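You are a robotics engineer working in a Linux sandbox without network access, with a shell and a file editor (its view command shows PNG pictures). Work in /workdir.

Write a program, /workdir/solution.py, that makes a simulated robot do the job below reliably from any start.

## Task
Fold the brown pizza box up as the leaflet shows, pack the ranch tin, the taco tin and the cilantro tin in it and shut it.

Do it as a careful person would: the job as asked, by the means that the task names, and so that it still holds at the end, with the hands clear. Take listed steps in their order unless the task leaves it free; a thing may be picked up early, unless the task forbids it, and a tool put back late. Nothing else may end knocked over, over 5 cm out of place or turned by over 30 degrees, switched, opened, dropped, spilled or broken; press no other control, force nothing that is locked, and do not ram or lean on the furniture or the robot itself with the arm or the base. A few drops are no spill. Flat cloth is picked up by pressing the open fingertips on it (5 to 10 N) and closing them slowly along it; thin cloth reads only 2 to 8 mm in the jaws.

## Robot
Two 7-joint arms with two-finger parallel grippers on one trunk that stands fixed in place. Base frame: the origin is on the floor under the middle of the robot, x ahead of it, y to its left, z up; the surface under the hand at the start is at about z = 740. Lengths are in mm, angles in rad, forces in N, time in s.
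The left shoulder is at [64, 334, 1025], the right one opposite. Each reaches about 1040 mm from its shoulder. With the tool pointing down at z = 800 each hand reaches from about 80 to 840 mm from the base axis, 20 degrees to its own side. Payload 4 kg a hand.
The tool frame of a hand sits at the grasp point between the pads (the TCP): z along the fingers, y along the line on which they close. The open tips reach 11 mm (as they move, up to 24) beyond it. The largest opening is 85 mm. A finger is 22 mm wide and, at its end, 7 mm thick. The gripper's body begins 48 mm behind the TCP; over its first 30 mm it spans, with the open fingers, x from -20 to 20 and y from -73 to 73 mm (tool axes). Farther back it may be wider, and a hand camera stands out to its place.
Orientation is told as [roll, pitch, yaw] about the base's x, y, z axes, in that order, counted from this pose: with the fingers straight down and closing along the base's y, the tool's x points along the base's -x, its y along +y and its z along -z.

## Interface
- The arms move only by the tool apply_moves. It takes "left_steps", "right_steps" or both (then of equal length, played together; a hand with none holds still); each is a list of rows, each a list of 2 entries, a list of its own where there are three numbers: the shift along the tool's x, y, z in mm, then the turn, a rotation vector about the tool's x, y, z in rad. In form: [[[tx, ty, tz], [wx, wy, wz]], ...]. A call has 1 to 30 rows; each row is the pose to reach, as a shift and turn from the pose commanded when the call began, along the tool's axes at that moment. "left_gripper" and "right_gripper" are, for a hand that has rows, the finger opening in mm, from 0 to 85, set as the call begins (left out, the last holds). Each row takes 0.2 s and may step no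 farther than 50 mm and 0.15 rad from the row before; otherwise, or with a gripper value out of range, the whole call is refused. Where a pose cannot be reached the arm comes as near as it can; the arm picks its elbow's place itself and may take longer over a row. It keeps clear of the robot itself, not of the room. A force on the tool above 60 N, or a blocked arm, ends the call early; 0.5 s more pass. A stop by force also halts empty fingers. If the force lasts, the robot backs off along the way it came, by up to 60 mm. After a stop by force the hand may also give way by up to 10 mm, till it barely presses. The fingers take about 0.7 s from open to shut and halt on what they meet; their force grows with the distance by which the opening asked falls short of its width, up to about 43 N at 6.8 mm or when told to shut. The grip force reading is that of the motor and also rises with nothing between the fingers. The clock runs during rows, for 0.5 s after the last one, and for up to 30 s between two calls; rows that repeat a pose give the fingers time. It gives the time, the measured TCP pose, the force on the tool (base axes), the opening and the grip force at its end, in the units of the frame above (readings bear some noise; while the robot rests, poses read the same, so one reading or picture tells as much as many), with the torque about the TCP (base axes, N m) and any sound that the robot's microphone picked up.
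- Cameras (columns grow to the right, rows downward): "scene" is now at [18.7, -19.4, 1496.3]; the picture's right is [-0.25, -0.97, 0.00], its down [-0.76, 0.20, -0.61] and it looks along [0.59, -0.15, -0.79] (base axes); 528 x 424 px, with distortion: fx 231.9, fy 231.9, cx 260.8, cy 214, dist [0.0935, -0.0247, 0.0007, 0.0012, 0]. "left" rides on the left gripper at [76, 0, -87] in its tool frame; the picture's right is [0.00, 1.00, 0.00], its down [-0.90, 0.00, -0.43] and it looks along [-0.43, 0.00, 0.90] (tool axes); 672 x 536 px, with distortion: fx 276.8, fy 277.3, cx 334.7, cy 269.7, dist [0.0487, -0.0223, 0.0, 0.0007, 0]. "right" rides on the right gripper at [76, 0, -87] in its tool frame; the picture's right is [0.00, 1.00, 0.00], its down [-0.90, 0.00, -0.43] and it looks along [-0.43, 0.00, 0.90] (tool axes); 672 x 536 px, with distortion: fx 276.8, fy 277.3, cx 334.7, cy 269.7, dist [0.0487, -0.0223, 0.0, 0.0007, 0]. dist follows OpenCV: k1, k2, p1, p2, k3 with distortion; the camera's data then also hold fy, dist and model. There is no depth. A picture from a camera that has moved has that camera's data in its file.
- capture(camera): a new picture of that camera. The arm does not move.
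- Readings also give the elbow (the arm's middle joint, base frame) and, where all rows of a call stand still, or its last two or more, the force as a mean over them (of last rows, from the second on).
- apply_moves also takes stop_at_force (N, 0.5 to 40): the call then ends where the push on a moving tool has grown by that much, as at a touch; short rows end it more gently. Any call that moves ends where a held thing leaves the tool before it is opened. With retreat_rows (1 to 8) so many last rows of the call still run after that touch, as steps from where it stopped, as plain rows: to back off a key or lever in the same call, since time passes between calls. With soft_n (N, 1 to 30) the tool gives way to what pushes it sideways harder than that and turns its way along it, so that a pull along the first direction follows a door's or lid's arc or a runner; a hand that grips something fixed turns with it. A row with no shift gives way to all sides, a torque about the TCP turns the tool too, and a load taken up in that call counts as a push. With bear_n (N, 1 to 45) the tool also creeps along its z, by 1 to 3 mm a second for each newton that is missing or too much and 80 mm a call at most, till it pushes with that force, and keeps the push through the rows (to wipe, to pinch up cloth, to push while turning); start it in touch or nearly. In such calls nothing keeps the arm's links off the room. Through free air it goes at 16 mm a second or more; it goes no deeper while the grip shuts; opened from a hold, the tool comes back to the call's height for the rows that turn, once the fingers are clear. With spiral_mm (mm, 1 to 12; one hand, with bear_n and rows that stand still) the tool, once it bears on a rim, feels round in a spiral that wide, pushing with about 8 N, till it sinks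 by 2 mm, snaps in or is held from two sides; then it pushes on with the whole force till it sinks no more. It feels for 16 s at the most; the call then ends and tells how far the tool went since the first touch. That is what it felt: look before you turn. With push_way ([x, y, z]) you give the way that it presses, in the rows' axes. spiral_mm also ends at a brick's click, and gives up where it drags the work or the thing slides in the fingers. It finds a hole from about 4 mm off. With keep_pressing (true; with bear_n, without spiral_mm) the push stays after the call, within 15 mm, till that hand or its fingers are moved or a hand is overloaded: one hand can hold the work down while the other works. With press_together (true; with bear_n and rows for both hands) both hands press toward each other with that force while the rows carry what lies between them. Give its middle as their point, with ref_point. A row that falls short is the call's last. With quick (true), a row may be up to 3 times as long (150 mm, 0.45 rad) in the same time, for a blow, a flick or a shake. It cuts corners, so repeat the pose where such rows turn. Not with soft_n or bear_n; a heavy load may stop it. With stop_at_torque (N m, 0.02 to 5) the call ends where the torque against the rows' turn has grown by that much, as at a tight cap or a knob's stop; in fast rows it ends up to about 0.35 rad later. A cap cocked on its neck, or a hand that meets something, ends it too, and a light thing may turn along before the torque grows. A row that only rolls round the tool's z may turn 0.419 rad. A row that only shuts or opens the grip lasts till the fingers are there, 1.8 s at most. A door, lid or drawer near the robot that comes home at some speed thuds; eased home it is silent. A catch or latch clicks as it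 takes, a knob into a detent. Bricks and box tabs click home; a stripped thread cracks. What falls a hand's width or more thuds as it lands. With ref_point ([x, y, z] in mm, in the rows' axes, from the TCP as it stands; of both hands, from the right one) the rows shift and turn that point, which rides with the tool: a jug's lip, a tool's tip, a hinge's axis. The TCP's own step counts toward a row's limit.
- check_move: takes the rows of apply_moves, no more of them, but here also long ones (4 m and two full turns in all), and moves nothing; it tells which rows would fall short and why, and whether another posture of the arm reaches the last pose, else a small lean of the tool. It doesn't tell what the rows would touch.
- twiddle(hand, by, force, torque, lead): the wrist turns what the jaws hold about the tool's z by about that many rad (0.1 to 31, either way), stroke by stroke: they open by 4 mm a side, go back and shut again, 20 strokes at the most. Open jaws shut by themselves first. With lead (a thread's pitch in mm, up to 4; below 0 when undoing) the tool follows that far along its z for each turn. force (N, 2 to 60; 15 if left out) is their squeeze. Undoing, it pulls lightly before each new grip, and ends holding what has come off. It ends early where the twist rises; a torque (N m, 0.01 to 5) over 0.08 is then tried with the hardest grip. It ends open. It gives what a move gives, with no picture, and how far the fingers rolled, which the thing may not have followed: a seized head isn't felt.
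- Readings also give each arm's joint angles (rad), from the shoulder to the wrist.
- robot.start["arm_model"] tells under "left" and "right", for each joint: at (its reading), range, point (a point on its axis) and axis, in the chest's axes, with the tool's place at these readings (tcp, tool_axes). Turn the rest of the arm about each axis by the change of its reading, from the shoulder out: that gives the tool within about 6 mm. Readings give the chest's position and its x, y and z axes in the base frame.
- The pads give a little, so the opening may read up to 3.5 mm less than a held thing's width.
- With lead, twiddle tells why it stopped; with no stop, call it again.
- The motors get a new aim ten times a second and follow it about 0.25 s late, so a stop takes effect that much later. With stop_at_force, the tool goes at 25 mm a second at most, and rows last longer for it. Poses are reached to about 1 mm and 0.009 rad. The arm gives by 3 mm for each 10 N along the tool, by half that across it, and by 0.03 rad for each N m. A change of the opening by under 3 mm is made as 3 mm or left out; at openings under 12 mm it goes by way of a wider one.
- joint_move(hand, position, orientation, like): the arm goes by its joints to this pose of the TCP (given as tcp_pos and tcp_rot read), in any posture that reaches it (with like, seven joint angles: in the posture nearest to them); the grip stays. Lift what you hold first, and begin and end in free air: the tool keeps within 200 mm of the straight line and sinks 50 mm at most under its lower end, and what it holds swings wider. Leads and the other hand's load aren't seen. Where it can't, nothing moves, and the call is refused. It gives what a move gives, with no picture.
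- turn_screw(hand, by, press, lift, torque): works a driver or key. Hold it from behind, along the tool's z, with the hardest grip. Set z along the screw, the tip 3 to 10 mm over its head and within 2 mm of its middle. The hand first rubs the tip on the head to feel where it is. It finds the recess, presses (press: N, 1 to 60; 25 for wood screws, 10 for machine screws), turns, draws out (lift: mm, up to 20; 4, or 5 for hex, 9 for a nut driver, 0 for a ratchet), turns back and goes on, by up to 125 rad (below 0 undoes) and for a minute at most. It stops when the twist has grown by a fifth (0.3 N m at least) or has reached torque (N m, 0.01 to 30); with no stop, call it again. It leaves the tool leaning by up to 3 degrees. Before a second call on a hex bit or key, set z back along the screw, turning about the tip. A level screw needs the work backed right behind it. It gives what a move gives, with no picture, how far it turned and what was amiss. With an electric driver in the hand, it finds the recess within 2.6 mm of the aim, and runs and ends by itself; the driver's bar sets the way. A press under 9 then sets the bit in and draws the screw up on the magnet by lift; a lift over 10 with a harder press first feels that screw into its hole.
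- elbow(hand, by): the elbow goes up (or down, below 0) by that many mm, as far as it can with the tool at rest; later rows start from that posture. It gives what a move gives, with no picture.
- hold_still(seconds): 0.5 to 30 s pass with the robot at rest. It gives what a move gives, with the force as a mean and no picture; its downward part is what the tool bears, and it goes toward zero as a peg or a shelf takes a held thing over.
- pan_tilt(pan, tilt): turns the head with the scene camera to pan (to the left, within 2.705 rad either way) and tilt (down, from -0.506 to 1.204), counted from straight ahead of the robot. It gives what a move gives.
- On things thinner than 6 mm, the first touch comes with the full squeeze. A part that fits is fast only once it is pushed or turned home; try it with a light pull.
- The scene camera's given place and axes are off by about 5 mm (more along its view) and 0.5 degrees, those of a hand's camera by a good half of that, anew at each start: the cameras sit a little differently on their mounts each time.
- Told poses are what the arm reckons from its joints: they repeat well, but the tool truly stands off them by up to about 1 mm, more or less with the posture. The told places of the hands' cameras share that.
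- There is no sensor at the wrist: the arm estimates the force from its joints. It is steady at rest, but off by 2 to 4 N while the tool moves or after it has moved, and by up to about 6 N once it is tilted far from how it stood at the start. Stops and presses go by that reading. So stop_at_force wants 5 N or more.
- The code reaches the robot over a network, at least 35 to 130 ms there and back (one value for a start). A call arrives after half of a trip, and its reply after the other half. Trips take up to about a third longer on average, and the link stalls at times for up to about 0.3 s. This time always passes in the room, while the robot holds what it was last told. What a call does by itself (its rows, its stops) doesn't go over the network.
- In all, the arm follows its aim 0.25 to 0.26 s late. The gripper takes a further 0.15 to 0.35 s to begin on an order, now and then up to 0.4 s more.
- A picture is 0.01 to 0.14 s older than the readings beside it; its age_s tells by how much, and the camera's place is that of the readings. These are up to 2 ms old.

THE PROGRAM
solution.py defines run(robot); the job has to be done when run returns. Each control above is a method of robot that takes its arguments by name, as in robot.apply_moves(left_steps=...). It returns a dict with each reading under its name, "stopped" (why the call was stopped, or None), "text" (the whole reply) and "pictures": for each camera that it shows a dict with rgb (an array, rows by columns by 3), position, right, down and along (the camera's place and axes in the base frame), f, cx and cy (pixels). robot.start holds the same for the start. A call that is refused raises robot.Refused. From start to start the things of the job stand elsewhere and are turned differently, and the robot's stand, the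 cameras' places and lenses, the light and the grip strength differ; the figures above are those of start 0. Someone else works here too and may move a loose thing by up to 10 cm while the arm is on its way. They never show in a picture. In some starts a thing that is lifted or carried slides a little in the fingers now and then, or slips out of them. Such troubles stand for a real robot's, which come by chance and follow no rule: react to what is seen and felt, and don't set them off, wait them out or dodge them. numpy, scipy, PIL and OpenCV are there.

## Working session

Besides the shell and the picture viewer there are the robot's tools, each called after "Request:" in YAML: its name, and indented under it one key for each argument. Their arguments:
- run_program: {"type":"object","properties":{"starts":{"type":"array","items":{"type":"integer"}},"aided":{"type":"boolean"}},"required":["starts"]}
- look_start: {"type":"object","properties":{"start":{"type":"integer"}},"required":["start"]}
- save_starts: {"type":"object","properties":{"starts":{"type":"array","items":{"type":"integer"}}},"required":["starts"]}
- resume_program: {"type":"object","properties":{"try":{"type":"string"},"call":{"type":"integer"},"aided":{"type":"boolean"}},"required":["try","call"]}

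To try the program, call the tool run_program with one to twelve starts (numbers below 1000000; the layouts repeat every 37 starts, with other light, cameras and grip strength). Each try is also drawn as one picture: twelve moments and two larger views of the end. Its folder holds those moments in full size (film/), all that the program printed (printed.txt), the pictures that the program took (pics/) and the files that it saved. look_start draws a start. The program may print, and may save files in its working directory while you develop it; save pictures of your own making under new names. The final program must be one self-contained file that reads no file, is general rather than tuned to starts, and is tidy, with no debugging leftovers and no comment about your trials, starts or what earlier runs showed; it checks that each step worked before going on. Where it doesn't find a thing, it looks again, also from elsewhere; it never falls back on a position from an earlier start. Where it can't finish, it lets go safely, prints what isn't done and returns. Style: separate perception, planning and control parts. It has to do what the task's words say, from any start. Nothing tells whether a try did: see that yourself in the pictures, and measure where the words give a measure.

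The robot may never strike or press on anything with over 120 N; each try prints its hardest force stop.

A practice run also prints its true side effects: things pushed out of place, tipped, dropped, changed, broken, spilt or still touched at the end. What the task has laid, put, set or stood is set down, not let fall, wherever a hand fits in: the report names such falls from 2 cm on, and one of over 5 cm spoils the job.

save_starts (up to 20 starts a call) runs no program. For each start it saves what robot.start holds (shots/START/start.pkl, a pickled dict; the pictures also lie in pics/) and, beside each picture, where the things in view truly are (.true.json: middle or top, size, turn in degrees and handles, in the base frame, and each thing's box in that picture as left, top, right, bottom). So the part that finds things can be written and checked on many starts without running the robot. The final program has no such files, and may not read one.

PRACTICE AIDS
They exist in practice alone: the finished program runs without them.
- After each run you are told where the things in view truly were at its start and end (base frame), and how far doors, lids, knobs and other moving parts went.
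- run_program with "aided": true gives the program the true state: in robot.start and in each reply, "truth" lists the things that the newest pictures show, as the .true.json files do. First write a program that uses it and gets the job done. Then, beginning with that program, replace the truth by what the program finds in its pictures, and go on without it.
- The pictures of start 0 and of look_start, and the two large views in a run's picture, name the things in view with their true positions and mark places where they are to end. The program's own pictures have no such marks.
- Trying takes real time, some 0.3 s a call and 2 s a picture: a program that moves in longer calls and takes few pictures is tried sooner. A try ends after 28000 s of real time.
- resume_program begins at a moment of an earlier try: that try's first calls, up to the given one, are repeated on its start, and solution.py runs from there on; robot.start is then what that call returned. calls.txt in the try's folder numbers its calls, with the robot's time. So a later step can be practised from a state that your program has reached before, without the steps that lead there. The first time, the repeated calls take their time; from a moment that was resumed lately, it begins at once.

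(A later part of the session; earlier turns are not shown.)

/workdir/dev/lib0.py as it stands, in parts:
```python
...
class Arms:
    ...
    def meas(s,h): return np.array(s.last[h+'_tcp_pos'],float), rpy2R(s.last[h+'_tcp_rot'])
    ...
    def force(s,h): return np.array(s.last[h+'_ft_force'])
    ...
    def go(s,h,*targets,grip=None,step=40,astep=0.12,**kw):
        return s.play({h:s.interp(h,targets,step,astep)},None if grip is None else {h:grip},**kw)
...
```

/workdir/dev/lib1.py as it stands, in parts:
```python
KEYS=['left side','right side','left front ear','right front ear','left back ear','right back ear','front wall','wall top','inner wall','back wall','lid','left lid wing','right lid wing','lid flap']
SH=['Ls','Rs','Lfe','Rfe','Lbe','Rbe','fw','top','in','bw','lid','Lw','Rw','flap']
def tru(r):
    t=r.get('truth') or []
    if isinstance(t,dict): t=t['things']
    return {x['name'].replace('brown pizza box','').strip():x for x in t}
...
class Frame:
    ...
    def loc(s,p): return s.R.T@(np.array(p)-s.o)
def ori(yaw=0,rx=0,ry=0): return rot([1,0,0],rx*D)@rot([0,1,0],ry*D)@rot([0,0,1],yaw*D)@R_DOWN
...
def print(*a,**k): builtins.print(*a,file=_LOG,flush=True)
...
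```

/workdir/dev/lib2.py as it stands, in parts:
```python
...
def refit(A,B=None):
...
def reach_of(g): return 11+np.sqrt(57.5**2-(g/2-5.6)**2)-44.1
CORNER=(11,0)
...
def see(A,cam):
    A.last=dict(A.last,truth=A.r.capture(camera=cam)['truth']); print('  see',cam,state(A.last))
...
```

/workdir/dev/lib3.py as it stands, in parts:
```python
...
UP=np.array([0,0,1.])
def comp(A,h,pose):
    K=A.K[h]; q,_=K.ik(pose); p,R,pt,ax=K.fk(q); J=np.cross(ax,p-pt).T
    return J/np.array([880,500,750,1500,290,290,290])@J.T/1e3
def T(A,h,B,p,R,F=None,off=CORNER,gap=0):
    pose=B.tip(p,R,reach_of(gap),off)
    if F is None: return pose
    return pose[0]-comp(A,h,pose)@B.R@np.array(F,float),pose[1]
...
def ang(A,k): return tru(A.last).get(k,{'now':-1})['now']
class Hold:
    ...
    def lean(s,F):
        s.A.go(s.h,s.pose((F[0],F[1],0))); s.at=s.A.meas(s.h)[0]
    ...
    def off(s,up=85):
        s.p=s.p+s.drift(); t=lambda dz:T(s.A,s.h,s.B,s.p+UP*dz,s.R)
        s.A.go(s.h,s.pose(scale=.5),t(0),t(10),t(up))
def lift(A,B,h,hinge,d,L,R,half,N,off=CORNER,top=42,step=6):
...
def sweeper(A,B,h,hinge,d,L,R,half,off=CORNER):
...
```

View /workdir/runs/025_start24/pics/072_right.png

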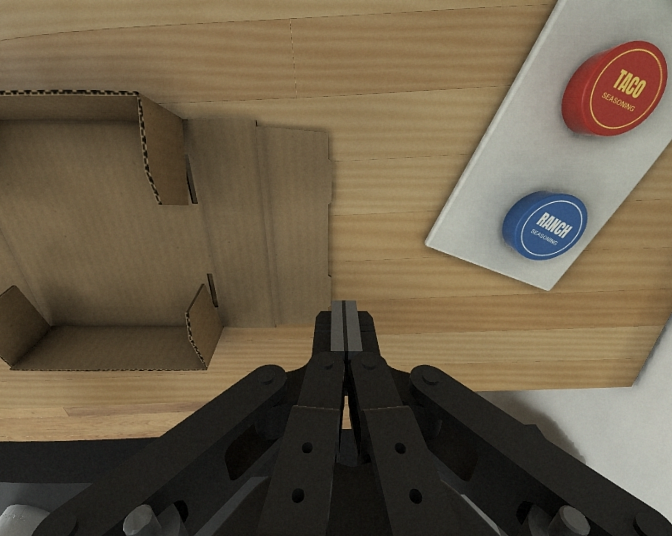

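```bash
cd /workdir && cat >> dev/lib3.py <<'EOF'
def both2(A,B,tag,h='right',off=(0,0)):
    p,R=A.meas(h); g=A.last[h+'_finger_gap']; r=reach_of(g)
    t=tru(A.last)
    s=' '.join(f"{sh}={t[k]['now']:.0f}" for k,sh in zip(KEYS,SH) if k in t and abs(t[k]['now'])>0.6)
    b=t.get(''); 
    ex=' '.join(l for l in A.last['text'].split('\n') if any(w in l for w in('sound','heard','click','short')))[:200]
    print(tag,B.loc(p+R@[off[0],off[1],r]).round(1),'F',(B.R.T@A.force(h)).round(0),f'g{g:.0f}/{A.last[h+"_grasp_force"]:.0f}',s,(B.loc(b['centre']).round(0),b['tilt']) if b else '',ex)
EOF
./mk <<'EOF'
def run(robot):
    A=Arms(robot)
    see(A,'right'); B=refit(A)
    H=Hold(A,B,'left',(0,30))
    H.lean((0,9))
    R=ori(180,0)
    lift(A,B,'right',(0,-86.6),(0,1),104.1,R,5,17,off=(0,0),step=4)
    sw=sweeper(A,B,'right',(0,-86.6),(0,1),104.1,R,5,(0,0))
    A.go('right',sw(14,-2),sw(16,0),sw(17,2.5),sw(18,2.5),*[sw(a,2.5) for a in (23,29,36,44,53,64,77,90)]); both2(A,B,'90')
    R=ori(180,15)
    for y,z in ((-80,90),(-68,85),(-58,77),(-50,67),(-46,56),(-46,46),(-48,38),(-52,31),(-56,26),(-60,22)):
        A.go('right',T(A,'right',B,[0,y,z],R,off=(0,0))); both2(A,B,f'{y},{z}')
    robot.capture(camera='right')
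    A.last=robot.hold_still(seconds=5)
    for y,z in ((-50,35),(-44,50),(-42,70),(-42,90),(-50,120)):
        A.go('right',T(A,'right',B,[0,y,z],R,off=(0,0))); both2(A,B,f'{y},{z}')
    A.go('right',T(A,'right',B,[0,-150,130],R,off=(0,0)))
    H.off()
    see(A,'right')
EOF
```

```text
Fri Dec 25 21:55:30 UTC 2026
```

Request:
resume_program:
  try: "runs/025_start24"
  call: 52
  aided: true

```text
start 24: the program ran to its end; ended at 175 s after 28 calls; force stops 0; side effects: none; picture: runs/026_start24/film.png
truly, at the start (base frame, mm): brown pizza box middle [517.0, 32.0, 741.0], turned -2.0 degrees; ranch tin middle [513.0, -328.0, 758.0], turned -118.0 degrees; brown pizza box inside top [517.0, 33.0, 743.0], turned -2.0 degrees; taco tin middle [602.0, -349.0, 758.0], turned -111.0 degrees; cilantro tin middle [678.0, -400.0, 758.0], turned -104.0 degrees; brown pizza box left side middle [401.0, 36.0, 741.0], turned to 0.0 degrees (shut 90.0, open 0.0); brown pizza box left front ear middle [397.0, -76.0, 741.0], turned to -0.0 degrees (shut 90.0, open 0.0); brown pizza box left back ear middle [405.0, 147.0, 741.0], turned to 0.0 degrees (shut 90.0, open 0.0); brown pizza box front wall middle [513.0, -80.0, 741.0], turned to -0.0 degrees (shut 90.0, open 0.0); brown pizza box wall top middle [512.0, -107.0, 741.0], turned to -0.0 degrees (shut 90.0, open 0.0); brown pizza box inner wall middle [511.0, -135.0, 741.0], turned to 0.0 degrees (shut 90.0, open 0.0); brown pizza box back wall middle [521.0, 143.0, 741.0], turned to -0.0 degrees (shut 90.0, open 0.0); seasoning board middle [599.0, -357.0, 744.0], turned -113.0 degrees; brown pizza box right side middle [633.0, 27.0, 741.0], turned to 0.0 degrees (shut 90.0, open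 0.0); brown pizza box left lid wing middle [419.0, 256.0, 741.0], turned to 0.0 degrees (shut 90.0, open 0.0); brown pizza box right front ear middle [629.0, -85.0, 741.0], turned to -0.0 degrees (shut 90.0, open 0.0)
truly, at the end (base frame, mm): brown pizza box middle [513.0, 32.0, 741.0], turned -3.0 degrees; ranch tin middle [513.0, -328.0, 758.0], turned -118.0 degrees; brown pizza box inside top [513.0, 33.0, 743.0], turned -3.0 degrees; taco tin middle [602.0, -349.0, 758.0], turned -111.0 degrees; cilantro tin middle [678.0, -400.0, 758.0], turned -104.0 degrees; brown pizza box right back ear middle [587.0, 109.0, 771.0], turned to 93.3 degrees (shut 90.0, open 0.0); brown pizza box left back ear middle [447.0, 118.0, 772.0], turned to 92.4 degrees (shut 90.0, open 0.0); brown pizza box right side middle [610.0, 26.0, 766.0], turned to 77.2 degrees (shut 90.0, open 0.0); brown pizza box left side middle [416.0, 37.0, 765.0], turned to 76.5 degrees (shut 90.0, open 0.0); brown pizza box back wall middle [519.0, 143.0, 742.0], turned to 0.2 degrees (shut 90.0, open 0.0); brown pizza box inner wall middle [503.0, -134.0, 746.0], turned to -0.7 degrees (shut 90.0, open 0.0); brown pizza box right front ear middle [576.0, -54.0, 772.0], turned to 92.0 degrees (shut 90.0, open 0.0); brown pizza box left front ear middle [439.0, -46.0, 772.0], turned to 92.4 degrees (shut 90.0, open 0.0); brown pizza box wall top middle [505.0, -107.0, 742.0], turned to 9.1 degrees (shut 90.0, open 0.0); brown pizza box front wall middle [506.0, -79.0, 742.0], turned to 0.0 degrees (shut 90.0, open 0.0); brown pizza box lid middle [525.0, 249.0, 742.0], turned to -0.2 degrees (shut 90.0, open 0.0)
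truly, parts that move: brown pizza box left side turns from 90 (shut) to 0 (open) degrees: 0 at the start, 0 to 131.8 on the way, 76.5 at the end; brown pizza box left front ear turns from 90 (shut) to 0 (open) degrees: -0 at the start, -0 to 165.8 on the way, 92.4 at the end; brown pizza box left back ear turns from 90 (shut) to 0 (open) degrees: 0 at the start, -0.1 to 165.9 on the way, 92.4 at the end; brown pizza box front wall turns from 90 (shut) to 0 (open) degrees: -0 at the start, -0 to 0.2 on the way, 0 at the end; brown pizza box wall top turns from 90 (shut) to 0 (open) degrees: -0 at the start, -0 to 9.1 on the way, 9.1 at the end; brown pizza box inner wall turns from 90 (shut) to 0 (open) degrees: 0 at the start, -0.7 to 0 on the way, -0.7 at the end; brown pizza box back wall turns from 90 (shut) to 0 (open) degrees: -0 at the start, -0 to 0.2 on the way, 0.2 at the end; brown pizza box right side turns from 90 (shut) to 0 (open) degrees: 0 at the start, 0 to 132.6 on the way, 77.2 at the end
```

```bash
cd /workdir && ./L
```

```text
/workdir/runs/026_start24
  see right box 513,32,741 y-3 t0 Ls=77 Rs=77 Lfe=92 Rfe=92 Lbe=92 Rbe=93
hold | l [-0.  29.8  2.1] F[ 3. -2. 37.] g0 | r [  14.4 -199.1  120.8] F[ 2. -0. -2.] g0 | box 513,32,741 y-3 t0 Ls=77 Rs=77 Lfe=92 Rfe=92 Lbe=92 Rbe=93 t 140.7 
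 down | l [-0.1 29.7  2.2] F[ 2.  7. 35.] g0 | r [  10.3 -196.6   -0.5] F[ 1. -1.  1.] g0 | t 143.4 
 lifted | r [   9.8 -131.7   70.8] F[ 2.  0. -2.] g0 | Ls=76 top=9 in=-1 t 147.3 
['time_s: 147.3', "right joints allow a turn about the tool's z of: [3.316, -4.538]"]
 err [ 0.4 -0.6 -0.7]
 let go | r [  11.4 -207.2    9.3] F[ 1.  1. -1.] g0 | t 150.4 
90 [ -0.7 -91.4  92.2] F [ 2.  0. -1.] g0/21 Ls=76 Rs=77 Lfe=92 Rfe=92 Lbe=92 Rbe=93 top=9 in=-1 (array([ 0., -0.,  1.]), 0) 
-80,90 [  0.2 -80.2  91. ] F [ 1.  2. -1.] g0/21 Ls=76 Rs=77 Lfe=92 Rfe=92 Lbe=92 Rbe=93 top=9 in=-1 (array([ 0., -0.,  1.]), 0) 
-68,85 [ -0.5 -68.   84.6] F [ 3.  2. -0.] g0/22 Ls=76 Rs=77 Lfe=92 Rfe=92 Lbe=92 Rbe=93 top=9 in=-1 (array([ 0., -0.,  1.]), 0) 
-58,77 [  0.3 -57.8  77. ] F [ 2.  1. -2.] g0/21 Ls=76 Rs=77 Lfe=92 Rfe=92 Lbe=92 Rbe=93 top=9 in=-1 (array([ 0., -0.,  1.]), 0) 
-50,67 [  0.6 -50.2  67.1] F [ 0.  2. -3.] g0/21 Ls=76 Rs=77 Lfe=92 Rfe=92 Lbe=92 Rbe=93 top=9 in=-1 (array([ 0., -0.,  1.]), 0) 
-46,56 [ -0.6 -46.4  56.4] F [ 1.  2. -0.] g0/21 Ls=76 Rs=77 Lfe=92 Rfe=92 Lbe=92 Rbe=93 top=9 in=-1 (array([ 0., -0.,  1.]), 0) 
-46,46 [  0.6 -46.5  46.9] F [ 2.  1. -0.] g0/21 Ls=76 Rs=77 Lfe=92 Rfe=92 Lbe=92 Rbe=93 top=9 in=-1 (array([ 0., -0.,  1.]), 0) 
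-48,38 [  0.3 -48.4  39.1] F [ 2.  2. -0.] g0/21 Ls=76 Rs=77 Lfe=92 Rfe=92 Lbe=92 Rbe=93 top=9 in=-1 (array([ 0., -0.,  1.]), 0) 
-52,31 [  0.6 -52.3  31.4] F [ 1.  2. -0.] g0/22 Ls=76 Rs=77 Lfe=92 Rfe=92 Lbe=92 Rbe=93 top=9 in=-1 (array([ 0., -0.,  1.]), 0) 
-56,26 [  0.4 -56.4  27.2] F [1. 1. 0.] g0/21 Ls=76 Rs=77 Lfe=92 Rfe=92 Lbe=92 Rbe=93 top=9 in=-1 (array([ 0., -0.,  1.]), 0) 
-60,22 [ -0.2 -60.5  23.2] F [ 2.  2. -1.] g0/21 Ls=76 Rs=77 Lfe=92 Rfe=92 Lbe=92 Rbe=93 top=9 in=-1 (array([ 0., -0.,  1.]), 0) 
-50,35 [  0.2 -50.2  35.4] F [ 3.  1. -2.] g0/21 Ls=76 Rs=77 Lfe=92 Rfe=92 Lbe=92 Rbe=93 top=9 in=-1 (array([ 0., -0.,  1.]), 0) 
-44,50 [  0.3 -43.9  51.2] F [ 2.  1. -3.] g0/21 Ls=76 Rs=77 Lfe=92 Rfe=92 Lbe=92 Rbe=93 top=9 in=-1 (array([ 0., -0.,  1.]), 0) 
-42,70 [  0.8 -42.5  70.7] F [ 1. -0.  0.] g0/20 Ls=76 Rs=77 Lfe=92 Rfe=92 Lbe=92 Rbe=93 top=9 in=-1 (array([ 0., -0.,  1.]), 0) 
-42,90 [  0.1 -42.6  90.4] F [ 2. -0. -1.] g0/22 Ls=76 Rs=77 Lfe=92 Rfe=92 Lbe=92 Rbe=93 top=9 in=-1 (array([ 0., -0.,  1.]), 0) 
-50,120 [  0.  -50.8 120.4] F [ 2.  0. -2.] g0/21 Ls=76 Rs=77 Lfe=92 Rfe=92 Lbe=92 Rbe=93 top=9 in=-1 (array([ 0., -0.,  1.]), 0) 
  see right box 513,32,741 y-3 t0 Ls=76 Rs=77 Lfe=92 Rfe=92 Lbe=92 Rbe=93 top=9 in=-1
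```

```bash
cd /workdir && cat >> dev/lib3.py <<'EOF'
def rel(A,h,shifts,**kw):
    Rw=A.cmd[h][1]
    A.last=A.r.apply_moves(**{h+'_steps':[[(Rw.T@np.array(s,float)).tolist(),[0,0,0]] for s in shifts]},**kw)
    if A.last['stopped']: print('STOP',A.last['stopped'][:150])
def lift(A,B,h,hinge,d,L,R,half,N,off=CORNER,hs=((2,4,6,8,11,14,18,22,26,30,34,34),),Lr=None):
    d=np.array([d[0],d[1],0.]); P=np.array([hinge[0],hinge[1],0.]); Lr=Lr or L
    t=lambda p,F=None:T(A,h,B,p,R,F,off)
    s=P-d*(L+half+7); e=P-d*(L+half)
    A.go(h,t(s+UP*75),t(s+UP*15),t(s+UP*3),t(s,UP*3),t(e-d*1,UP*3-d*2),t(e,UP*3-d*6),grip=0); both2(A,B,' down',h,off)
    dw=B.R@d; p0,Rw=A.cmd[h]
    c=comp(A,h,(p0,Rw))@(dw*(N-6)); c-=dw*(c@dw); way=(Rw.T@dw).tolist()
    rel(A,h,[c*k for k in (.3,.6,.8,.9,1,1,1)],bear_n=N,push_way=way); both2(A,B,' loaded',h,off)
    z0=0; arc=lambda z:UP*z+dw*(Lr-np.sqrt(Lr*Lr-max(0,z-3)**2))
    for zs in hs:
        rel(A,h,[arc(z)-arc(z0) for z in zs],bear_n=N,push_way=way); z0=zs[-1]; both2(A,B,' lifted',h,off)
    p,_=A.meas(h); A.cmd[h]=(p-comp(A,h,(p,Rw))@A.force(h),Rw)
    A.go(h,(p-dw*5-UP*4,Rw),t(s-d*3+UP*z0*.6),t(s-d*4+UP*10),step=12); print(' err',(A.meas(h)[0]-A.cmd[h][0]).round(1),end=''); A.cmd[h]=(A.meas(h)[0],Rw); both2(A,B,' let go',h,off)
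EOF
./mk <<'EOF'
def run(robot):
    A=Arms(robot)
    see(A,'right'); B=refit(A)
    H=Hold(A,B,'left',(0,30))
    H.lean((0,9))
    R=ori(180,0)
    lift(A,B,'right',(0,-86.6),(0,1),104.1,R,5,17,off=(0,0),hs=((2,4,6),(8,10,12),(15,18,21),(25,29,33),(38,43,48)))
    if ang(A,'front wall')+ang(A,'wall top')<12: return
    sw=sweeper(A,B,'right',(0,-86.6),(0,1),104.1,R,5,(0,0))
    A.go('right',sw(7,-2),sw(8,0),sw(10,2.5),sw(14,2.5),*[sw(a,2.5) for a in (18,23,29,36,44)]); both2(A,B,'44')
    A.go('right',*[sw(a,2.5) for a in (53,64,77,90)]); both2(A,B,'90')
    R=ori(180,15)
    for y,z in ((-80,90),(-68,85),(-58,77),(-50,67),(-46,56),(-46,46),(-48,38),(-52,31),(-56,26),(-60,22)):
        A.go('right',T(A,'right',B,[0,y,z],R,off=(0,0))); both2(A,B,f'{y},{z}')
    A.last=robot.hold_still(seconds=5)
    for y,z in ((-50,35),(-44,50),(-42,70),(-42,90),(-50,120)):
        A.go('right',T(A,'right',B,[0,y,z],R,off=(0,0))); both2(A,B,f'{y},{z}')
    A.go('right',T(A,'right',B,[0,-150,130],R,off=(0,0)))
    H.off()
    see(A,'right')
EOF
```

```text
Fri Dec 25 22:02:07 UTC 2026
```

Request:
resume_program:
  try: "runs/025_start24"
  call: 52
  aided: true

```text
start 24: the program ran to its end; ended at 153 s after 12 calls; force stops 0; side effects: kit box is still touched; picture: runs/027_start24/film.png
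truly, at the start (base frame, mm): brown pizza box middle [517.0, 32.0, 741.0], turned -2.0 degrees; ranch tin middle [513.0, -328.0, 758.0], turned -118.0 degrees; brown pizza box inside top [517.0, 33.0, 743.0], turned -2.0 degrees; taco tin middle [602.0, -349.0, 758.0], turned -111.0 degrees; cilantro tin middle [678.0, -400.0, 758.0], turned -104.0 degrees; brown pizza box left side middle [401.0, 36.0, 741.0], turned to 0.0 degrees (shut 90.0, open 0.0); brown pizza box left front ear middle [397.0, -76.0, 741.0], turned to -0.0 degrees (shut 90.0, open 0.0); brown pizza box left back ear middle [405.0, 147.0, 741.0], turned to 0.0 degrees (shut 90.0, open 0.0); brown pizza box front wall middle [513.0, -80.0, 741.0], turned to -0.0 degrees (shut 90.0, open 0.0); brown pizza box wall top middle [512.0, -107.0, 741.0], turned to -0.0 degrees (shut 90.0, open 0.0); brown pizza box inner wall middle [511.0, -135.0, 741.0], turned to 0.0 degrees (shut 90.0, open 0.0); brown pizza box back wall middle [521.0, 143.0, 741.0], turned to -0.0 degrees (shut 90.0, open 0.0); seasoning board middle [599.0, -357.0, 744.0], turned -113.0 degrees; brown pizza box right side middle [633.0, 27.0, 741.0], turned to 0.0 degrees (shut 90.0, open 0.0); brown pizza box left lid wing middle [419.0, 256.0, 741.0], turned to 0.0 degrees (shut 90.0, open 0.0); brown pizza box right front ear middle [629.0, -85.0, 741.0], turned to -0.0 degrees (shut 90.0, open 0.0)
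truly, at the end (base frame, mm): brown pizza box middle [513.0, 32.0, 741.0], turned -3.0 degrees; ranch tin middle [513.0, -328.0, 758.0], turned -118.0 degrees; brown pizza box inside top [513.0, 34.0, 743.0], turned -3.0 degrees; taco tin middle [602.0, -349.0, 758.0], turned -111.0 degrees; cilantro tin middle [678.0, -400.0, 758.0], turned -104.0 degrees; brown pizza box inner wall middle [504.0, -133.0, 749.0], turned to 6.9 degrees (shut 90.0, open 0.0); brown pizza box wall top middle [505.0, -106.0, 743.0], turned to 7.8 degrees (shut 90.0, open 0.0); brown pizza box back wall middle [519.0, 144.0, 741.0], turned to 0.2 degrees (shut 90.0, open 0.0); brown pizza box right back ear middle [588.0, 110.0, 771.0], turned to 93.3 degrees (shut 90.0, open 0.0); brown pizza box left back ear middle [447.0, 118.0, 772.0], turned to 92.4 degrees (shut 90.0, open 0.0); brown pizza box front wall middle [507.0, -79.0, 742.0], turned to 0.6 degrees (shut 90.0, open 0.0); brown pizza box right side middle [610.0, 27.0, 766.0], turned to 77.2 degrees (shut 90.0, open 0.0); brown pizza box left side middle [416.0, 38.0, 765.0], turned to 76.5 degrees (shut 90.0, open 0.0); brown pizza box left front ear middle [440.0, -46.0, 772.0], turned to 92.5 degrees (shut 90.0, open 0.0); brown pizza box right front ear middle [577.0, -53.0, 772.0], turned to 92.0 degrees (shut 90.0, open 0.0); brown pizza box lid middle [525.0, 249.0, 742.0], turned to -0.2 degrees (shut 90.0, open 0.0)
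truly, parts that move: brown pizza box left side turns from 90 (shut) to 0 (open) degrees: 0 at the start, 0 to 76.6 on the way, 76.5 at the end; brown pizza box left front ear turns from 90 (shut) to 0 (open) degrees: -0 at the start, -0 to 92.5 on the way, 92.5 at the end; brown pizza box left back ear turns from 90 (shut) to 0 (open) degrees: 0 at the start, 0 to 92.5 on the way, 92.4 at the end; brown pizza box front wall turns from 90 (shut) to 0 (open) degrees: -0 at the start, -0 to 0.6 on the way, 0.6 at the end; brown pizza box wall top turns from 90 (shut) to 0 (open) degrees: -0 at the start, -0 to 22 on the way, 7.8 at the end; brown pizza box inner wall turns from 90 (shut) to 0 (open) degrees: 0 at the start, 0 to 22.1 on the way, 6.9 at the end; brown pizza box back wall turns from 90 (shut) to 0 (open) degrees: -0 at the start, -0 to 0.2 on the way, 0.2 at the end; brown pizza box right side turns from 90 (shut) to 0 (open) degrees: 0 at the start, 0 to 77.2 on the way, 77.2 at the end
```

```bash
cd /workdir && ./L | sed 's/Lbe=92 Rbe=93//'
```

```text
/workdir/runs/027_start24
  see right box 513,32,741 y-3 t0 Ls=77 Rs=77 Lfe=92 Rfe=92 
hold | l [-0.2 30.2  2.1] F[ 3. -1. 38.] g0 | r [  14.4 -199.1  120.8] F[ 2. -0. -2.] g0 | box 513,32,741 y-3 t0 Ls=77 Rs=77 Lfe=92 Rfe=92  t 140.8 
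 down [  -0.9 -195.4   -0.4] F [ 1. -4.  1.] g0/21 Ls=77 Rs=77 Lfe=92 Rfe=92  (array([ 0., -0.,  1.]), 0) 
 loaded [  -0.7 -193.8   -0.5] F [  1. -17.   2.] g0/21 Ls=77 Rs=77 Lfe=92 Rfe=92  (array([ 0., -0.,  1.]), 0) 
 lifted [  -0.9 -193.5    5.2] F [  2. -16.  -0.] g0/21 Ls=76 Rs=77 Lfe=92 Rfe=92  top=3 in=3 (array([ 0., -0.,  1.]), 0) 
 lifted [  -0.7 -192.4   11.3] F [  1. -15.   1.] g0/21 Ls=76 Rs=77 Lfe=92 Rfe=92  top=7 in=7 (array([ 0., -0.,  1.]), 0) 
 lifted [  -1.  -188.9   21.3] F [  1. -15.   3.] g0/20 Ls=76 Rs=77 Lfe=92 Rfe=92  top=13 in=13 (array([ 0., -0.,  1.]), 0) 
 lifted [  -1.  -180.6   34.6] F [ -0. -10.   3.] g0/21 Ls=76 Rs=77 Lfe=92 Rfe=92  top=22 in=22 (array([ 0., -0.,  1.]), 0) 
 lifted [  -1.6 -162.4   48.6] F [ 2.  2. -3.] g0/21 Ls=76 Rs=77 Lfe=92 Rfe=92  top=8 in=7 (array([ 0., -0.,  1.]), 0) 
 err [ 0.7  1.1 -0.4]
 let go [   0.6 -205.6    9.6] F [1. 1. 1.] g0/21 Ls=76 Rs=77 Lfe=92 Rfe=92  top=8 in=7 (array([ 0., -0.,  1.]), 0) 
```

```bash
cd /workdir && for r in 019 020; do sed -n '/^def run/,$p' runs/${r}_start24/solution.py; cut -c1-170 runs/${r}_start24/log.txt; done
```

```text
def run(robot):
    A=Arms(robot)
    see(A,'right')
    B=refit(A); print(B.o,B.yaw/D)
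    R=ori(180,0)
    A.go('right',B.tip([0,-200,120],R)); A.show('right')
    H=Hold(A,B,'left',(0,20),N=30)
    see(A,'right')
    crease(A,B,H,'right',(0,-86.6),(0,1),104.1,R,7,12,None,off=(0,0),lift=50)
    def t(y,z,R=R): return T(A,'right',B,[0,y,z],R,off=(0,0))
    def sw(a):
        a*=D; return t(-86.6-104*np.cos(a)-1.5*np.sin(a)-7+5,max(2,104*np.sin(a)-14),ori(180,np.interp(a,[.5,1.2],[0,15])))
    A.go('right',*[sw(a) for a in range(10,71,6)]); both(A,B,'70')
    see(A,'right')
    R2=ori(180,15)
    for y,z in ((-105,89),(-92,89),(-82,88),(-72,84),(-62,76),(-54,66),(-48,55),(-48,45),(-50,35)):
        A.go('right',t(y,z,R2)); both(A,B,f'{y},{z}')
    see(A,'right')
    A.go('right',t(-50,60,R2),t(-65,85,R2),t(-100,100,R2),t(-150,110,R2),t(-170,130,R2),step=12); both(A,B,'off')
    H.off()
    see(A,'right')
  see right box 514,32,741 y-3 t0 Ls=55 Lfe=85 Rfe=84 Lbe=85 Rbe=85
[514.23685056  32.2941357  740.        ] -2.9675022063984002
 right t 101.1 p [ 504.6 -167.1  884.2] err [0.7 0.3 0.2] F [ 0.6  2.1 -1. ] gap 0.0 q [-0.04  0.65 -0.62  1.64  0.43  0.99 -0.77]
hold | l [ 0.  19.5  2.3] F[ 4. -3. 25.] g0 | r [  11.5 -199.9  120.2] F[ 0.  3. -0.] g0 | box 514,32,741 y-3 t0 Ls=55 Rs=56 Lfe=85 Rfe=84 Lbe=85 Rbe=85 t 103.9 
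hold | l [-0.1 19.5  2.2] F[ 2. -1. 28.] g0 | r [  11.6 -199.8  120.4] F[ 0.  3. -0.] g0 | box 514,32,741 y-3 t0 Ls=55 Rs=56 Lfe=85 Rfe=84 Lbe=85 Rbe=85 t 104.8 
  see right box 514,32,741 y-3 t0 Ls=55 Rs=56 Lfe=85 Rfe=84 Lbe=85 Rbe=85
 load | l [-0.  19.6  2.2] F[ 3.  3. 27.] g0 | r [   9.9 -194.7   -0.3] F[ 1. -8. -2.] g0 | box 514,32,741 y-3 t0 Ls=55 Rs=56 Lfe=85 Rfe=84 Lbe=85 Rbe=85 t 108.6 
 lifted | l [-0.1 19.6  2.2] F[ 2.  2. 27.] g0 | r [   9.3 -153.2   79.2] F[ 1.  1. -2.] g0 | box 514,33,741 y-3 t0 Ls=55 Rs=56 Lfe=85 Rfe=84 Lbe=85 Rbe=85 fw=1 t 111.1 
 let go | l [-0.2 19.7  2.2] F[ 2. -0. 29.] g0 | r [  11.2 -204.     3. ] F[-0.  0.  0.] g0 | box 514,33,741 y-3 t0 Ls=55 Rs=56 Lfe=85 Rfe=84 Lbe=85 Rbe=85 fw=1 t 112.7 
70 | l [-0.2 19.8  2.2] F[ 2. -0. 28.] g0 | r [  11.7 -126.    84.6] F[ 0.  1. -2.] g0 | box 514,33,741 y-3 t0 Ls=55 Rs=56 Lfe=85 Rfe=84 Lbe=85 Rbe=85 fw=1 t 115.4 
  see right box 514,33,741 y-3 t0 Ls=55 Rs=56 Lfe=85 Rfe=84 Lbe=85 Rbe=85 fw=1
-105,89 | l [-0.2 19.8  2.2] F[ 2. -0. 28.] g0 | r [  11.8 -104.7   89.4] F[ 2.  1. -0.] g0 | box 514,33,741 y-3 t0 Ls=55 Rs=56 Lfe=85 Rfe=84 Lbe=85 Rbe=85 fw=1 t 116.2 
-92,89 | l [-0.2 19.8  2.2] F[ 1. -0. 28.] g0 | r [ 11.3 -92.   88.6] F[ 2.  0. -2.] g0 | box 514,33,741 y-3 t0 Ls=55 Rs=56 Lfe=85 Rfe=84 Lbe=85 Rbe=85 fw=1 t 117.0 
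-82,88 | l [-0.2 19.8  2.2] F[ 2. -0. 28.] g0 | r [ 11.9 -82.2  87.8] F[ 2.  2. -1.] g0 | box 514,33,741 y-3 t0 Ls=55 Rs=56 Lfe=85 Rfe=84 Lbe=85 Rbe=85 fw=1 t 117.7 
-72,84 | l [-0.2 19.8  2.2] F[ 2. -0. 28.] g0 | r [ 11.4 -72.4  83.8] F[ 1.  1. -1.] g0 | box 514,33,741 y-3 t0 Ls=55 Rs=56 Lfe=85 Rfe=84 Lbe=85 Rbe=85 fw=1 t 118.4 
-62,76 | l [-0.2 19.8  2.2] F[ 1.  0. 28.] g0 | r [ 11.3 -61.9  75.6] F[ 1.  1. -1.] g0 | box 514,33,741 y-3 t0 Ls=55 Rs=56 Lfe=85 Rfe=84 Lbe=85 Rbe=85 fw=1 t 119.2 
-54,66 | l [-0.2 19.8  2.2] F[ 2. -0. 28.] g0 | r [ 11.9 -54.   66.3] F[ 1.  1. -1.] g0 | box 514,33,741 y-3 t0 Ls=55 Rs=56 Lfe=85 Rfe=84 Lbe=85 Rbe=85 fw=1 t 119.9 
-48,55 | l [-0.2 19.8  2.2] F[ 1. -0. 28.] g0 | r [ 11.1 -47.5  54.8] F[ 1.  0. -0.] g0 | box 514,33,741 y-3 t0 Ls=55 Rs=56 Lfe=85 Rfe=84 Lbe=85 Rbe=85 fw=1 t 120.8 
-48,45 | l [-0.2 19.8  2.2] F[ 2.  0. 28.] g0 | r [ 11.5 -47.4  44.7] F[ 0.  0. -0.] g0 | box 514,33,741 y-3 t0 Ls=55 Rs=56 Lfe=85 Rfe=84 Lbe=85 Rbe=85 fw=1 t 121.5 
-50,35 | l [-0.2 19.8  2.2] F[ 2. -0. 28.] g0 | r [ 11.3 -50.1  34.8] F[-1.  1. -2.] g0 | box 514,33,741 y-3 t0 Ls=55 Rs=56 Lfe=85 Rfe=84 Lbe=85 Rbe=85 fw=1 t 122.3 
  see right box 514,33,741 y-3 t0 Ls=55 Rs=56 Lfe=85 Rfe=84 Lbe=85 Rbe=85 fw=1
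off | l [-0.2 19.8  2.2] F[ 1.  0. 29.] g0 | r [  11.7 -170.1  130.5] F[-2.  2. -2.] g0 | box 514,33,741 y-3 t0 Ls=55 Rs=56 Lfe=85 Rfe=84 Lbe=85 Rbe=85 fw=1 t 126.5 
  see right box 514,33,741 y-3 t0 Ls=55 Rs=56 Lfe=85 Rfe=84 Lbe=85 Rbe=85 fw=1
def run(robot):
    A=Arms(robot)
    see(A,'right')
    B=refit(A); print(B.o,B.yaw/D)
    R=ori(180,0)
    A.go('right',B.tip([0,-200,120],R)); A.show('right')
    H=Hold(A,B,'left',(0,20),N=34)
    see(A,'right')
    for N in (11,15):
        lift(A,B,'right',(0,-86.6),(0,1),104.1,R,5,N,off=(0,0),step=4)
        if tru(A.last)['front wall']['now']>10: break
    else: return
    def t(y,z,R=R): return T(A,'right',B,[0,y,z],R,off=(0,0))
    def sw(a):
        a*=D; return t(-86.6-104*np.cos(a)-1.5*np.sin(a)-5+5,max(2,104*np.sin(a)-14),ori(180,np.interp(a,[.5,1.2],[0,15])))
    A.go('right',*[sw(a) for a in range(10,71,6)]); both(A,B,'70')
    see(A,'right')
    R2=ori(180,15)
    for y,z in ((-105,89),(-92,89),(-82,88),(-72,84),(-62,76),(-54,66),(-48,55),(-48,45),(-50,35)):
        A.go('right',t(y,z,R2)); both(A,B,f'{y},{z}')
    see(A,'right')
    A.go('right',t(-50,60,R2),t(-65,85,R2),t(-100,100,R2),t(-150,110,R2),t(-170,130,R2),step=12); both(A,B,'off')
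    H.off()
    see(A,'right')
  see right box 514,32,741 y-3 t0 Ls=55 Lfe=85 Rfe=84 Lbe=85 Rbe=85
[514.23685056  32.2941357  740.        ] -2.9675022063984002
 right t 101.0 p [ 504.3 -167.2  884.3] err [0.4 0.2 0.3] F [ 0.6  2.3 -1.2] gap 0.0 q [-0.04  0.64 -0.62  1.64  0.43  0.99 -0.78]
hold | l [ 0.1 19.3  2.2] F[ 4. -5. 28.] g0 | r [  11.2 -200.1  120.2] F[ 0.  2. -1.] g0 | box 514,32,741 y-3 t0 Ls=55 Rs=56 Lfe=85 Rfe=84 Lbe=85 Rbe=85 t 103.7 
hold | l [ 0.1 19.3  2.2] F[ 3. -2. 31.] g0 | t 104.7 
  see right box 514,32,741 y-3 t0 Ls=55 Rs=56 Lfe=85 Rfe=84 Lbe=85 Rbe=85
 down | r [  10.8 -196.2   -0.4] F[ 2. -2.  1.] g0 | t 106.7 
 lifted | r [  10.3 -138.2   80.6] F[ 2.  1. -1.] g0 | 514,33,741 fw=2 top=-1 in=-1 t 110.6 
time_s: 110.6; left_tcp_pos: [514.2, 48.2, 768.4]; left_tcp_rot: [0.028, -0.274, -1.627]; left_ft_force: [1.6, -1.5, 31.4]; left_wrist_torque: [0.01, -0.22, 0.28]; left_f
 stay | t 111.5 
 let go | r [  10.7 -201.9    2.6] F[1. 2. 0.] g0 | t 114.4 
 down | r [   9.8 -196.2   -0.6] F[ 3. -1.  2.] g0 | t 116.4 
 lifted | l [-0.6 21.4  1.9] F[ 2.  0. 32.] g0 | r [   9.8 -146.3   80.5] F[-0. -5.  2.] g0 | 514,34,741 fw=44 top=14 in=12 t 120.3 
time_s: 120.3; left_tcp_pos: [513.8, 49.6, 768.1]; left_tcp_rot: [0.028, -0.27, -1.625]; left_ft_force: [1.6, 0.2, 32.4]; left_wrist_torque: [0.17, -0.11, 0.23]; left_fin
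 stay | 514,35,741 fw=45 t 121.3 
 let go | r [  10.7 -199.2    2.5] F[ 1.  0. -0.] g0 | fw=18 top=2 in=1 t 123.8 
70 | r [  11.3 -122.3   83.7] F[-1. -1. -2.] g0 | fw=68 top=8 in=6 t 126.6 
  see right box 514,35,741 y-3 t0 Ls=55 Rs=56 Lfe=85 Rfe=84 Lbe=85 Rbe=85 fw=68 top=8 in=6
-105,89 | r [  11.  -103.4   89.3] F[ 0. -2. -1.] g0 | fw=79 top=7 in=5 t 127.5 
-92,89 | r [ 11.4 -90.8  88.7] F[ 2. -1. -1.] g0 | Lfe=89 Rfe=88 fw=87 t 128.2 
-82,88 | r [ 10.6 -80.6  87.9] F[ 2. -2.  0.] g0 | Lfe=97 Rfe=97 fw=93 t 128.9 
-72,84 | r [ 11.7 -70.6  84.4] F[ 2. -2.  1.] g0 | Lfe=107 Rfe=107 fw=99 t 129.7 
-62,76 | r [ 10.5 -60.4  76.6] F[ 1. -3.  3.] g0 | Lfe=117 Rfe=118 fw=104 top=12 in=8 t 130.4 
-54,66 | r [ 10.8 -52.1  68.2] F[ 2. -1.  4.] g0 | Lfe=140 Rfe=141 fw=111 top=14 in=10 t 131.2 
-48,55 | r [ 11.2 -44.1  59. ] F[ 1. -0.  8.] g0 | Ls=54 Rs=55 Lfe=152 Rfe=154 fw=115 top=26 in=12 t 131.9 
-48,45 | r [ 11.1 -41.8  51.2] F[ 0.  3. 10.] g0 | Ls=53 Rs=54 Rfe=153 top=45 t 132.7 
-50,35 | r [ 11.1 -41.3  41.3] F[1. 6. 9.] g0 | Rs=53 Lfe=160 Rfe=160 top=76 in=8 t 133.4 
  see right box 514,35,741 y-3 t0 Ls=53 Rs=53 Lfe=160 Rfe=160 Lbe=85 Rbe=85 fw=115 top=76 in=8
off | r [  10.9 -168.5  130.1] F[ 2. -0. -2.] g0 | Lfe=87 Rfe=88 fw=61 top=37 in=2 t 137.6 
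  see right box 514,34,741 y-3 t0 Ls=53 Rs=53 Lfe=87 Rfe=88 Lbe=85 Rbe=85 fw=61 top=37 in=2
```

```bash
cd /workdir && cat >> dev/lib3.py <<'EOF'
def front_up(A,B):
    lift(A,B,'right',(0,-86.6),(0,1),104.1,ori(180,0),5,16,off=(0,0),hs=((2,4,6,8,11,14,17,20,23,26,29,29),),Lr=70)
    b=20*D; R=ori(180,20); n=np.array([0,np.cos(b),np.sin(b)]); ax=np.array([0,np.sin(b),-np.cos(b)])
    def sw(a,push):
        a*=D; e=np.array([0,-86.6-103*np.cos(a),103*np.sin(a)])
        u=min(14,(e[2]-5*n[2]-3.5)/np.cos(b))
        return T(A,'right',B,e-n*(5-push)+ax*u,R,off=(0,0))
    A.go('right',sw(6,-12),sw(6,-3),sw(8,1),sw(11,4),*[sw(a,4) for a in (15,20,25,31,37,44)]); both2(A,B,'44')
    A.go('right',*[sw(a,3) for a in (53,64,77,88)]); both2(A,B,'88')
EOF
./mk <<'EOF'
def run(robot):
    A=Arms(robot)
    see(A,'right'); B=refit(A)
    H=Hold(A,B,'left',(0,30))
    H.lean((0,9))
    front_up(A,B)
    R=ori(180,20)
    for y,z in ((-78,90),(-68,85),(-58,77),(-50,67),(-46,56),(-46,46),(-48,38),(-52,31),(-56,26),(-60,22)):
        A.go('right',T(A,'right',B,[0,y,z],R,off=(0,0))); both2(A,B,f'{y},{z}')
    A.last=robot.hold_still(seconds=5)
    for y,z in ((-50,35),(-44,50),(-42,70),(-42,90),(-50,120)):
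        A.go('right',T(A,'right',B,[0,y,z],R,off=(0,0))); both2(A,B,f'{y},{z}')
    A.go('right',T(A,'right',B,[0,-150,130],R,off=(0,0)))
    H.off()
    see(A,'right')
EOF
```

```text
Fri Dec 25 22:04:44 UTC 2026
```

Request:
resume_program:
  try: "runs/025_start24"
  call: 52
  aided: true

```text
start 24: the program ran to its end; ended at 175 s after 29 calls; force stops 0; side effects: none; picture: runs/028_start24/film.png
truly, at the start (base frame, mm): brown pizza box middle [517.0, 32.0, 741.0], turned -2.0 degrees; ranch tin middle [513.0, -328.0, 758.0], turned -118.0 degrees; brown pizza box inside top [517.0, 33.0, 743.0], turned -2.0 degrees; taco tin middle [602.0, -349.0, 758.0], turned -111.0 degrees; cilantro tin middle [678.0, -400.0, 758.0], turned -104.0 degrees; brown pizza box left side middle [401.0, 36.0, 741.0], turned to 0.0 degrees (shut 90.0, open 0.0); brown pizza box left front ear middle [397.0, -76.0, 741.0], turned to -0.0 degrees (shut 90.0, open 0.0); brown pizza box left back ear middle [405.0, 147.0, 741.0], turned to 0.0 degrees (shut 90.0, open 0.0); brown pizza box front wall middle [513.0, -80.0, 741.0], turned to -0.0 degrees (shut 90.0, open 0.0); brown pizza box wall top middle [512.0, -107.0, 741.0], turned to -0.0 degrees (shut 90.0, open 0.0); brown pizza box inner wall middle [511.0, -135.0, 741.0], turned to 0.0 degrees (shut 90.0, open 0.0); brown pizza box back wall middle [521.0, 143.0, 741.0], turned to -0.0 degrees (shut 90.0, open 0.0); seasoning board middle [599.0, -357.0, 744.0], turned -113.0 degrees; brown pizza box right side middle [633.0, 27.0, 741.0], turned to 0.0 degrees (shut 90.0, open 0.0); brown pizza box left lid wing middle [419.0, 256.0, 741.0], turned to 0.0 degrees (shut 90.0, open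 0.0); brown pizza box right front ear middle [629.0, -85.0, 741.0], turned to -0.0 degrees (shut 90.0, open 0.0)
truly, at the end (base frame, mm): brown pizza box middle [513.0, 32.0, 741.0], turned -3.0 degrees; ranch tin middle [513.0, -328.0, 758.0], turned -118.0 degrees; brown pizza box inside top [513.0, 33.0, 743.0], turned -3.0 degrees; taco tin middle [602.0, -349.0, 758.0], turned -111.0 degrees; cilantro tin middle [678.0, -400.0, 758.0], turned -104.0 degrees; brown pizza box inner wall middle [507.0, -80.0, 811.0], turned to 27.3 degrees (shut 90.0, open 0.0); brown pizza box wall top middle [507.0, -85.0, 784.0], turned to 24.2 degrees (shut 90.0, open 0.0); brown pizza box right back ear middle [588.0, 109.0, 771.0], turned to 93.3 degrees (shut 90.0, open 0.0); brown pizza box left back ear middle [447.0, 117.0, 772.0], turned to 92.4 degrees (shut 90.0, open 0.0); brown pizza box right side middle [610.0, 27.0, 766.0], turned to 77.2 degrees (shut 90.0, open 0.0); brown pizza box left side middle [416.0, 37.0, 766.0], turned to 76.6 degrees (shut 90.0, open 0.0); brown pizza box back wall middle [519.0, 143.0, 742.0], turned to 0.2 degrees (shut 90.0, open 0.0); brown pizza box front wall middle [508.0, -70.0, 761.0], turned to 52.8 degrees (shut 90.0, open 0.0); brown pizza box right front ear middle [577.0, -54.0, 772.0], turned to 92.1 degrees (shut 90.0, open 0.0); brown pizza box left front ear middle [440.0, -46.0, 772.0], turned to 92.5 degrees (shut 90.0, open 0.0); brown pizza box lid middle [525.0, 249.0, 742.0], turned to -0.2 degrees (shut 90.0, open 0.0)
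truly, parts that move: brown pizza box left side turns from 90 (shut) to 0 (open) degrees: 0 at the start, 0 to 85.5 on the way, 76.6 at the end; brown pizza box left front ear turns from 90 (shut) to 0 (open) degrees: -0 at the start, -0 to 116.3 on the way, 92.5 at the end; brown pizza box left back ear turns from 90 (shut) to 0 (open) degrees: 0 at the start, 0 to 92.5 on the way, 92.4 at the end; brown pizza box front wall turns from 90 (shut) to 0 (open) degrees: -0 at the start, -0 to 94.7 on the way, 52.8 at the end; brown pizza box wall top turns from 90 (shut) to 0 (open) degrees: -0 at the start, -0 to 53.9 on the way, 24.2 at the end; brown pizza box inner wall turns from 90 (shut) to 0 (open) degrees: 0 at the start, 0 to 51.6 on the way, 27.3 at the end; brown pizza box back wall turns from 90 (shut) to 0 (open) degrees: -0 at the start, -0 to 0.2 on the way, 0.2 at the end; brown pizza box right side turns from 90 (shut) to 0 (open) degrees: 0 at the start, 0 to 85.8 on the way, 77.2 at the end
```

```bash
cd /workdir && ./L | sed 's/Lbe=92 Rbe=93//; s/(array(\[ 0., -0.,  1.\]), 0)//'
```

```text
/workdir/runs/028_start24
  see right box 513,32,741 y-3 t0 Ls=77 Rs=77 Lfe=92 Rfe=92 
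hold | l [-0.5 30.2  2.1] F[ 3. -0. 37.] g0 | r [  14.4 -199.1  120.8] F[ 2. -0. -2.] g0 | box 513,32,741 y-3 t0 Ls=77 Rs=77 Lfe=92 Rfe=92  t 140.8 
 down [  -1.  -195.4   -0.3] F [ 1. -4.  1.] g0/21 Ls=77 Rs=77 Lfe=92 Rfe=92   
 loaded [  -0.9 -194.    -0.3] F [  1. -16.   2.] g0/21 Ls=77 Rs=77 Lfe=92 Rfe=92   
 lifted [  -1.  -183.8   30.6] F [ -1. -11.   3.] g0/21 Ls=76 Rs=77 Lfe=92 Rfe=92  top=21 in=17  
 err [ 0.   1.5 -1.4]
 let go [   0.  -205.2    8.6] F [ 2.  1. -1.] g0/20 Ls=76 Rs=77 Lfe=92 Rfe=92  top=6 in=3  
44 [   0.4 -160.2   58.7] F [ 1. -3.  1.] g0/21 Ls=76 Rs=77 Lfe=92 Rfe=92  fw=18 top=33 in=17  
88 [  0.6 -87.9  90.2] F [ 1. -0.  1.] g0/21 Ls=76 Rs=77 Lfe=92 Rfe=92  fw=72 top=31 in=13  
-78,90 [  0.5 -79.1  90.7] F [3. 0. 0.] g0/21 Ls=76 Rs=77 Lfe=92 Rfe=92  fw=80 top=27 in=11  
-68,85 [  0.6 -68.2  86.4] F [2. 0. 0.] g0/21 Ls=76 Rs=77 Lfe=92 Rfe=92  fw=89 top=26 in=10  
-58,77 [  0.1 -58.6  78.3] F [-0.  0.  1.] g0/22 Ls=77 Rs=77 Lfe=101 Rfe=101  fw=93 top=33 in=13  
-50,67 [  0.2 -50.6  69.2] F [1. 1. 3.] g0/21 Ls=77 Rs=77 Lfe=108 Rfe=108  fw=94 top=45 in=16  
-46,56 [  0.3 -46.8  62. ] F [ 0. -0. 10.] g0/16 Ls=79 Rs=78 Lfe=116 Rfe=119  fw=95 top=54 in=18  
-46,46 [  0.1 -46.5  59.7] F [-3. -3. 23.] g0/16 Ls=79 Rs=78 Lfe=116 Rfe=118  fw=95 top=48 in=28  
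-48,38 [  0.3 -46.5  58.1] F [-6. -3. 34.] g0/16 Ls=80 Rs=79 Lfe=116 Rfe=119  fw=95 top=44 in=37  
-52,31 [  0.3 -46.8  56.8] F [-8. -0. 43.] g0/21 Ls=80 Rs=80 Lfe=116 Rfe=119  fw=94 top=40 in=44  
-56,26 [  0.3 -47.1  55.8] F [-9.  3. 50.] g0/21 Ls=80 Rs=80 Lfe=116 Rfe=119  fw=94 top=39 in=48  
-60,22 [  0.2 -47.4  54.8] F [-9.  7. 53.] g0/20 Ls=81 Rs=81 Lfe=116 Rfe=119  fw=94 top=38 in=50  
-50,35 [  0.7 -49.1  51.7] F [-3. -3. 28.] g0/20 Ls=85 Rs=86 Lfe=116 Rfe=119  fw=92 top=47 in=50  
-44,50 [  1.  -45.5  52.5] F [4. 0. 0.] g0/21 Ls=86 Rs=86 Lfe=115 Rfe=119  fw=92 top=48 in=49  
-42,70 [  1.9 -42.1  72. ] F [ 1.  1. -0.] g0/16 Ls=78 Rs=78 Lfe=97 Rfe=97  fw=90 top=34 in=36  
-42,90 [  1.1 -43.1  91.2] F [ 0.  3. -2.] g0/21 Ls=77 Rs=77 Lfe=93 Rfe=92  fw=53 top=24 in=27  
-50,120 [  1.2 -50.7 120.6] F [ 2.  1. -1.] g0/21 Ls=77 Rs=77 Lfe=92 Rfe=92  fw=53 top=24 in=27  
  see right box 513,32,741 y-3 t0 Ls=77 Rs=77 Lfe=92 Rfe=92  fw=53 top=24 in=27
```

```bash
cd /workdir && grep -H -E "[RL]s=1[2-9][0-9]" runs/*/log.txt runs/*/printed.txt 2>/dev/null | sed 's/box [0-9,]* y[-0-9]* t[0-9]*//' | cut -c1-190 | head -50
```

```text
runs/009_start18/log.txt:to130 r t=71.2 tip [-74.2   0.7  33.3] F [-5.2 -3.1  1.4] g 0.0 box 545,-91,741 y0 t0 Ls=134 
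runs/009_start18/log.txt:to150 r t=75.3 tip [-69.3   1.1  27.2] F [-14.   -3.6  13.9] g 0.0 box 545,-91,741 y0 t0 Ls=144 Lfe=-17 Lbe=-17 
runs/011_start18/log.txt:over r t=41.2 tip [ 71.8 -31.1  29.5] F [ 4.1 -2.7  3.9] g 0.0 box 532,-87,741 y-1 t0 Rs=133 
runs/014_start24/log.txt: over | l [-3.7 36.7  1.3] F[ 6. -5. 33.] g60 | r [-71.5 -31.1  29.4] F[-4.  3.  0.] g0 |  Ls=132 t 34.7 
runs/014_start24/log.txt: off | l [-3.8 36.7  1.3] F[ 6. -5. 33.] g60 | r [-127.   -21.1   86.1] F[ 2. -1. -1.] g0 |  Ls=132 t 37.1 
runs/014_start24/log.txt:  see right  Ls=132
runs/015_start24/log.txt: over | l [-3.3 35.2  1.3] F[ 5. -3. 34.] g46 | r [-72.6 -31.2  29. ] F[-3.  1.  1.] g0 |  Ls=132 t 34.6 
runs/018_start24/log.txt: over | l [-2.5 34.6  1.9] F[ 2. -1. 40.] g0 | r [ 67.7 -19.4  28.3] F[0. 2. 4.] g0 |  Rs=134 t 36.4 
runs/018_start24/log.txt: over | l [-0.  33.8  2. ] F[ 3. -0. 40.] g0 | r [-74.4 -20.6  26.5] F[-4.  1.  0.] g0 |  Ls=132 Rs=68 t 53.4 
runs/025_start24/log.txt: over | r [ 70.  -19.5  29.3] F[4. 2. 1.] g0 | Rs=132 t 35.6 
runs/025_start24/log.txt: over | r [-72.5 -20.9  30.4] F[-3.  1.  1.] g0 | Ls=131 t 59.9 
```

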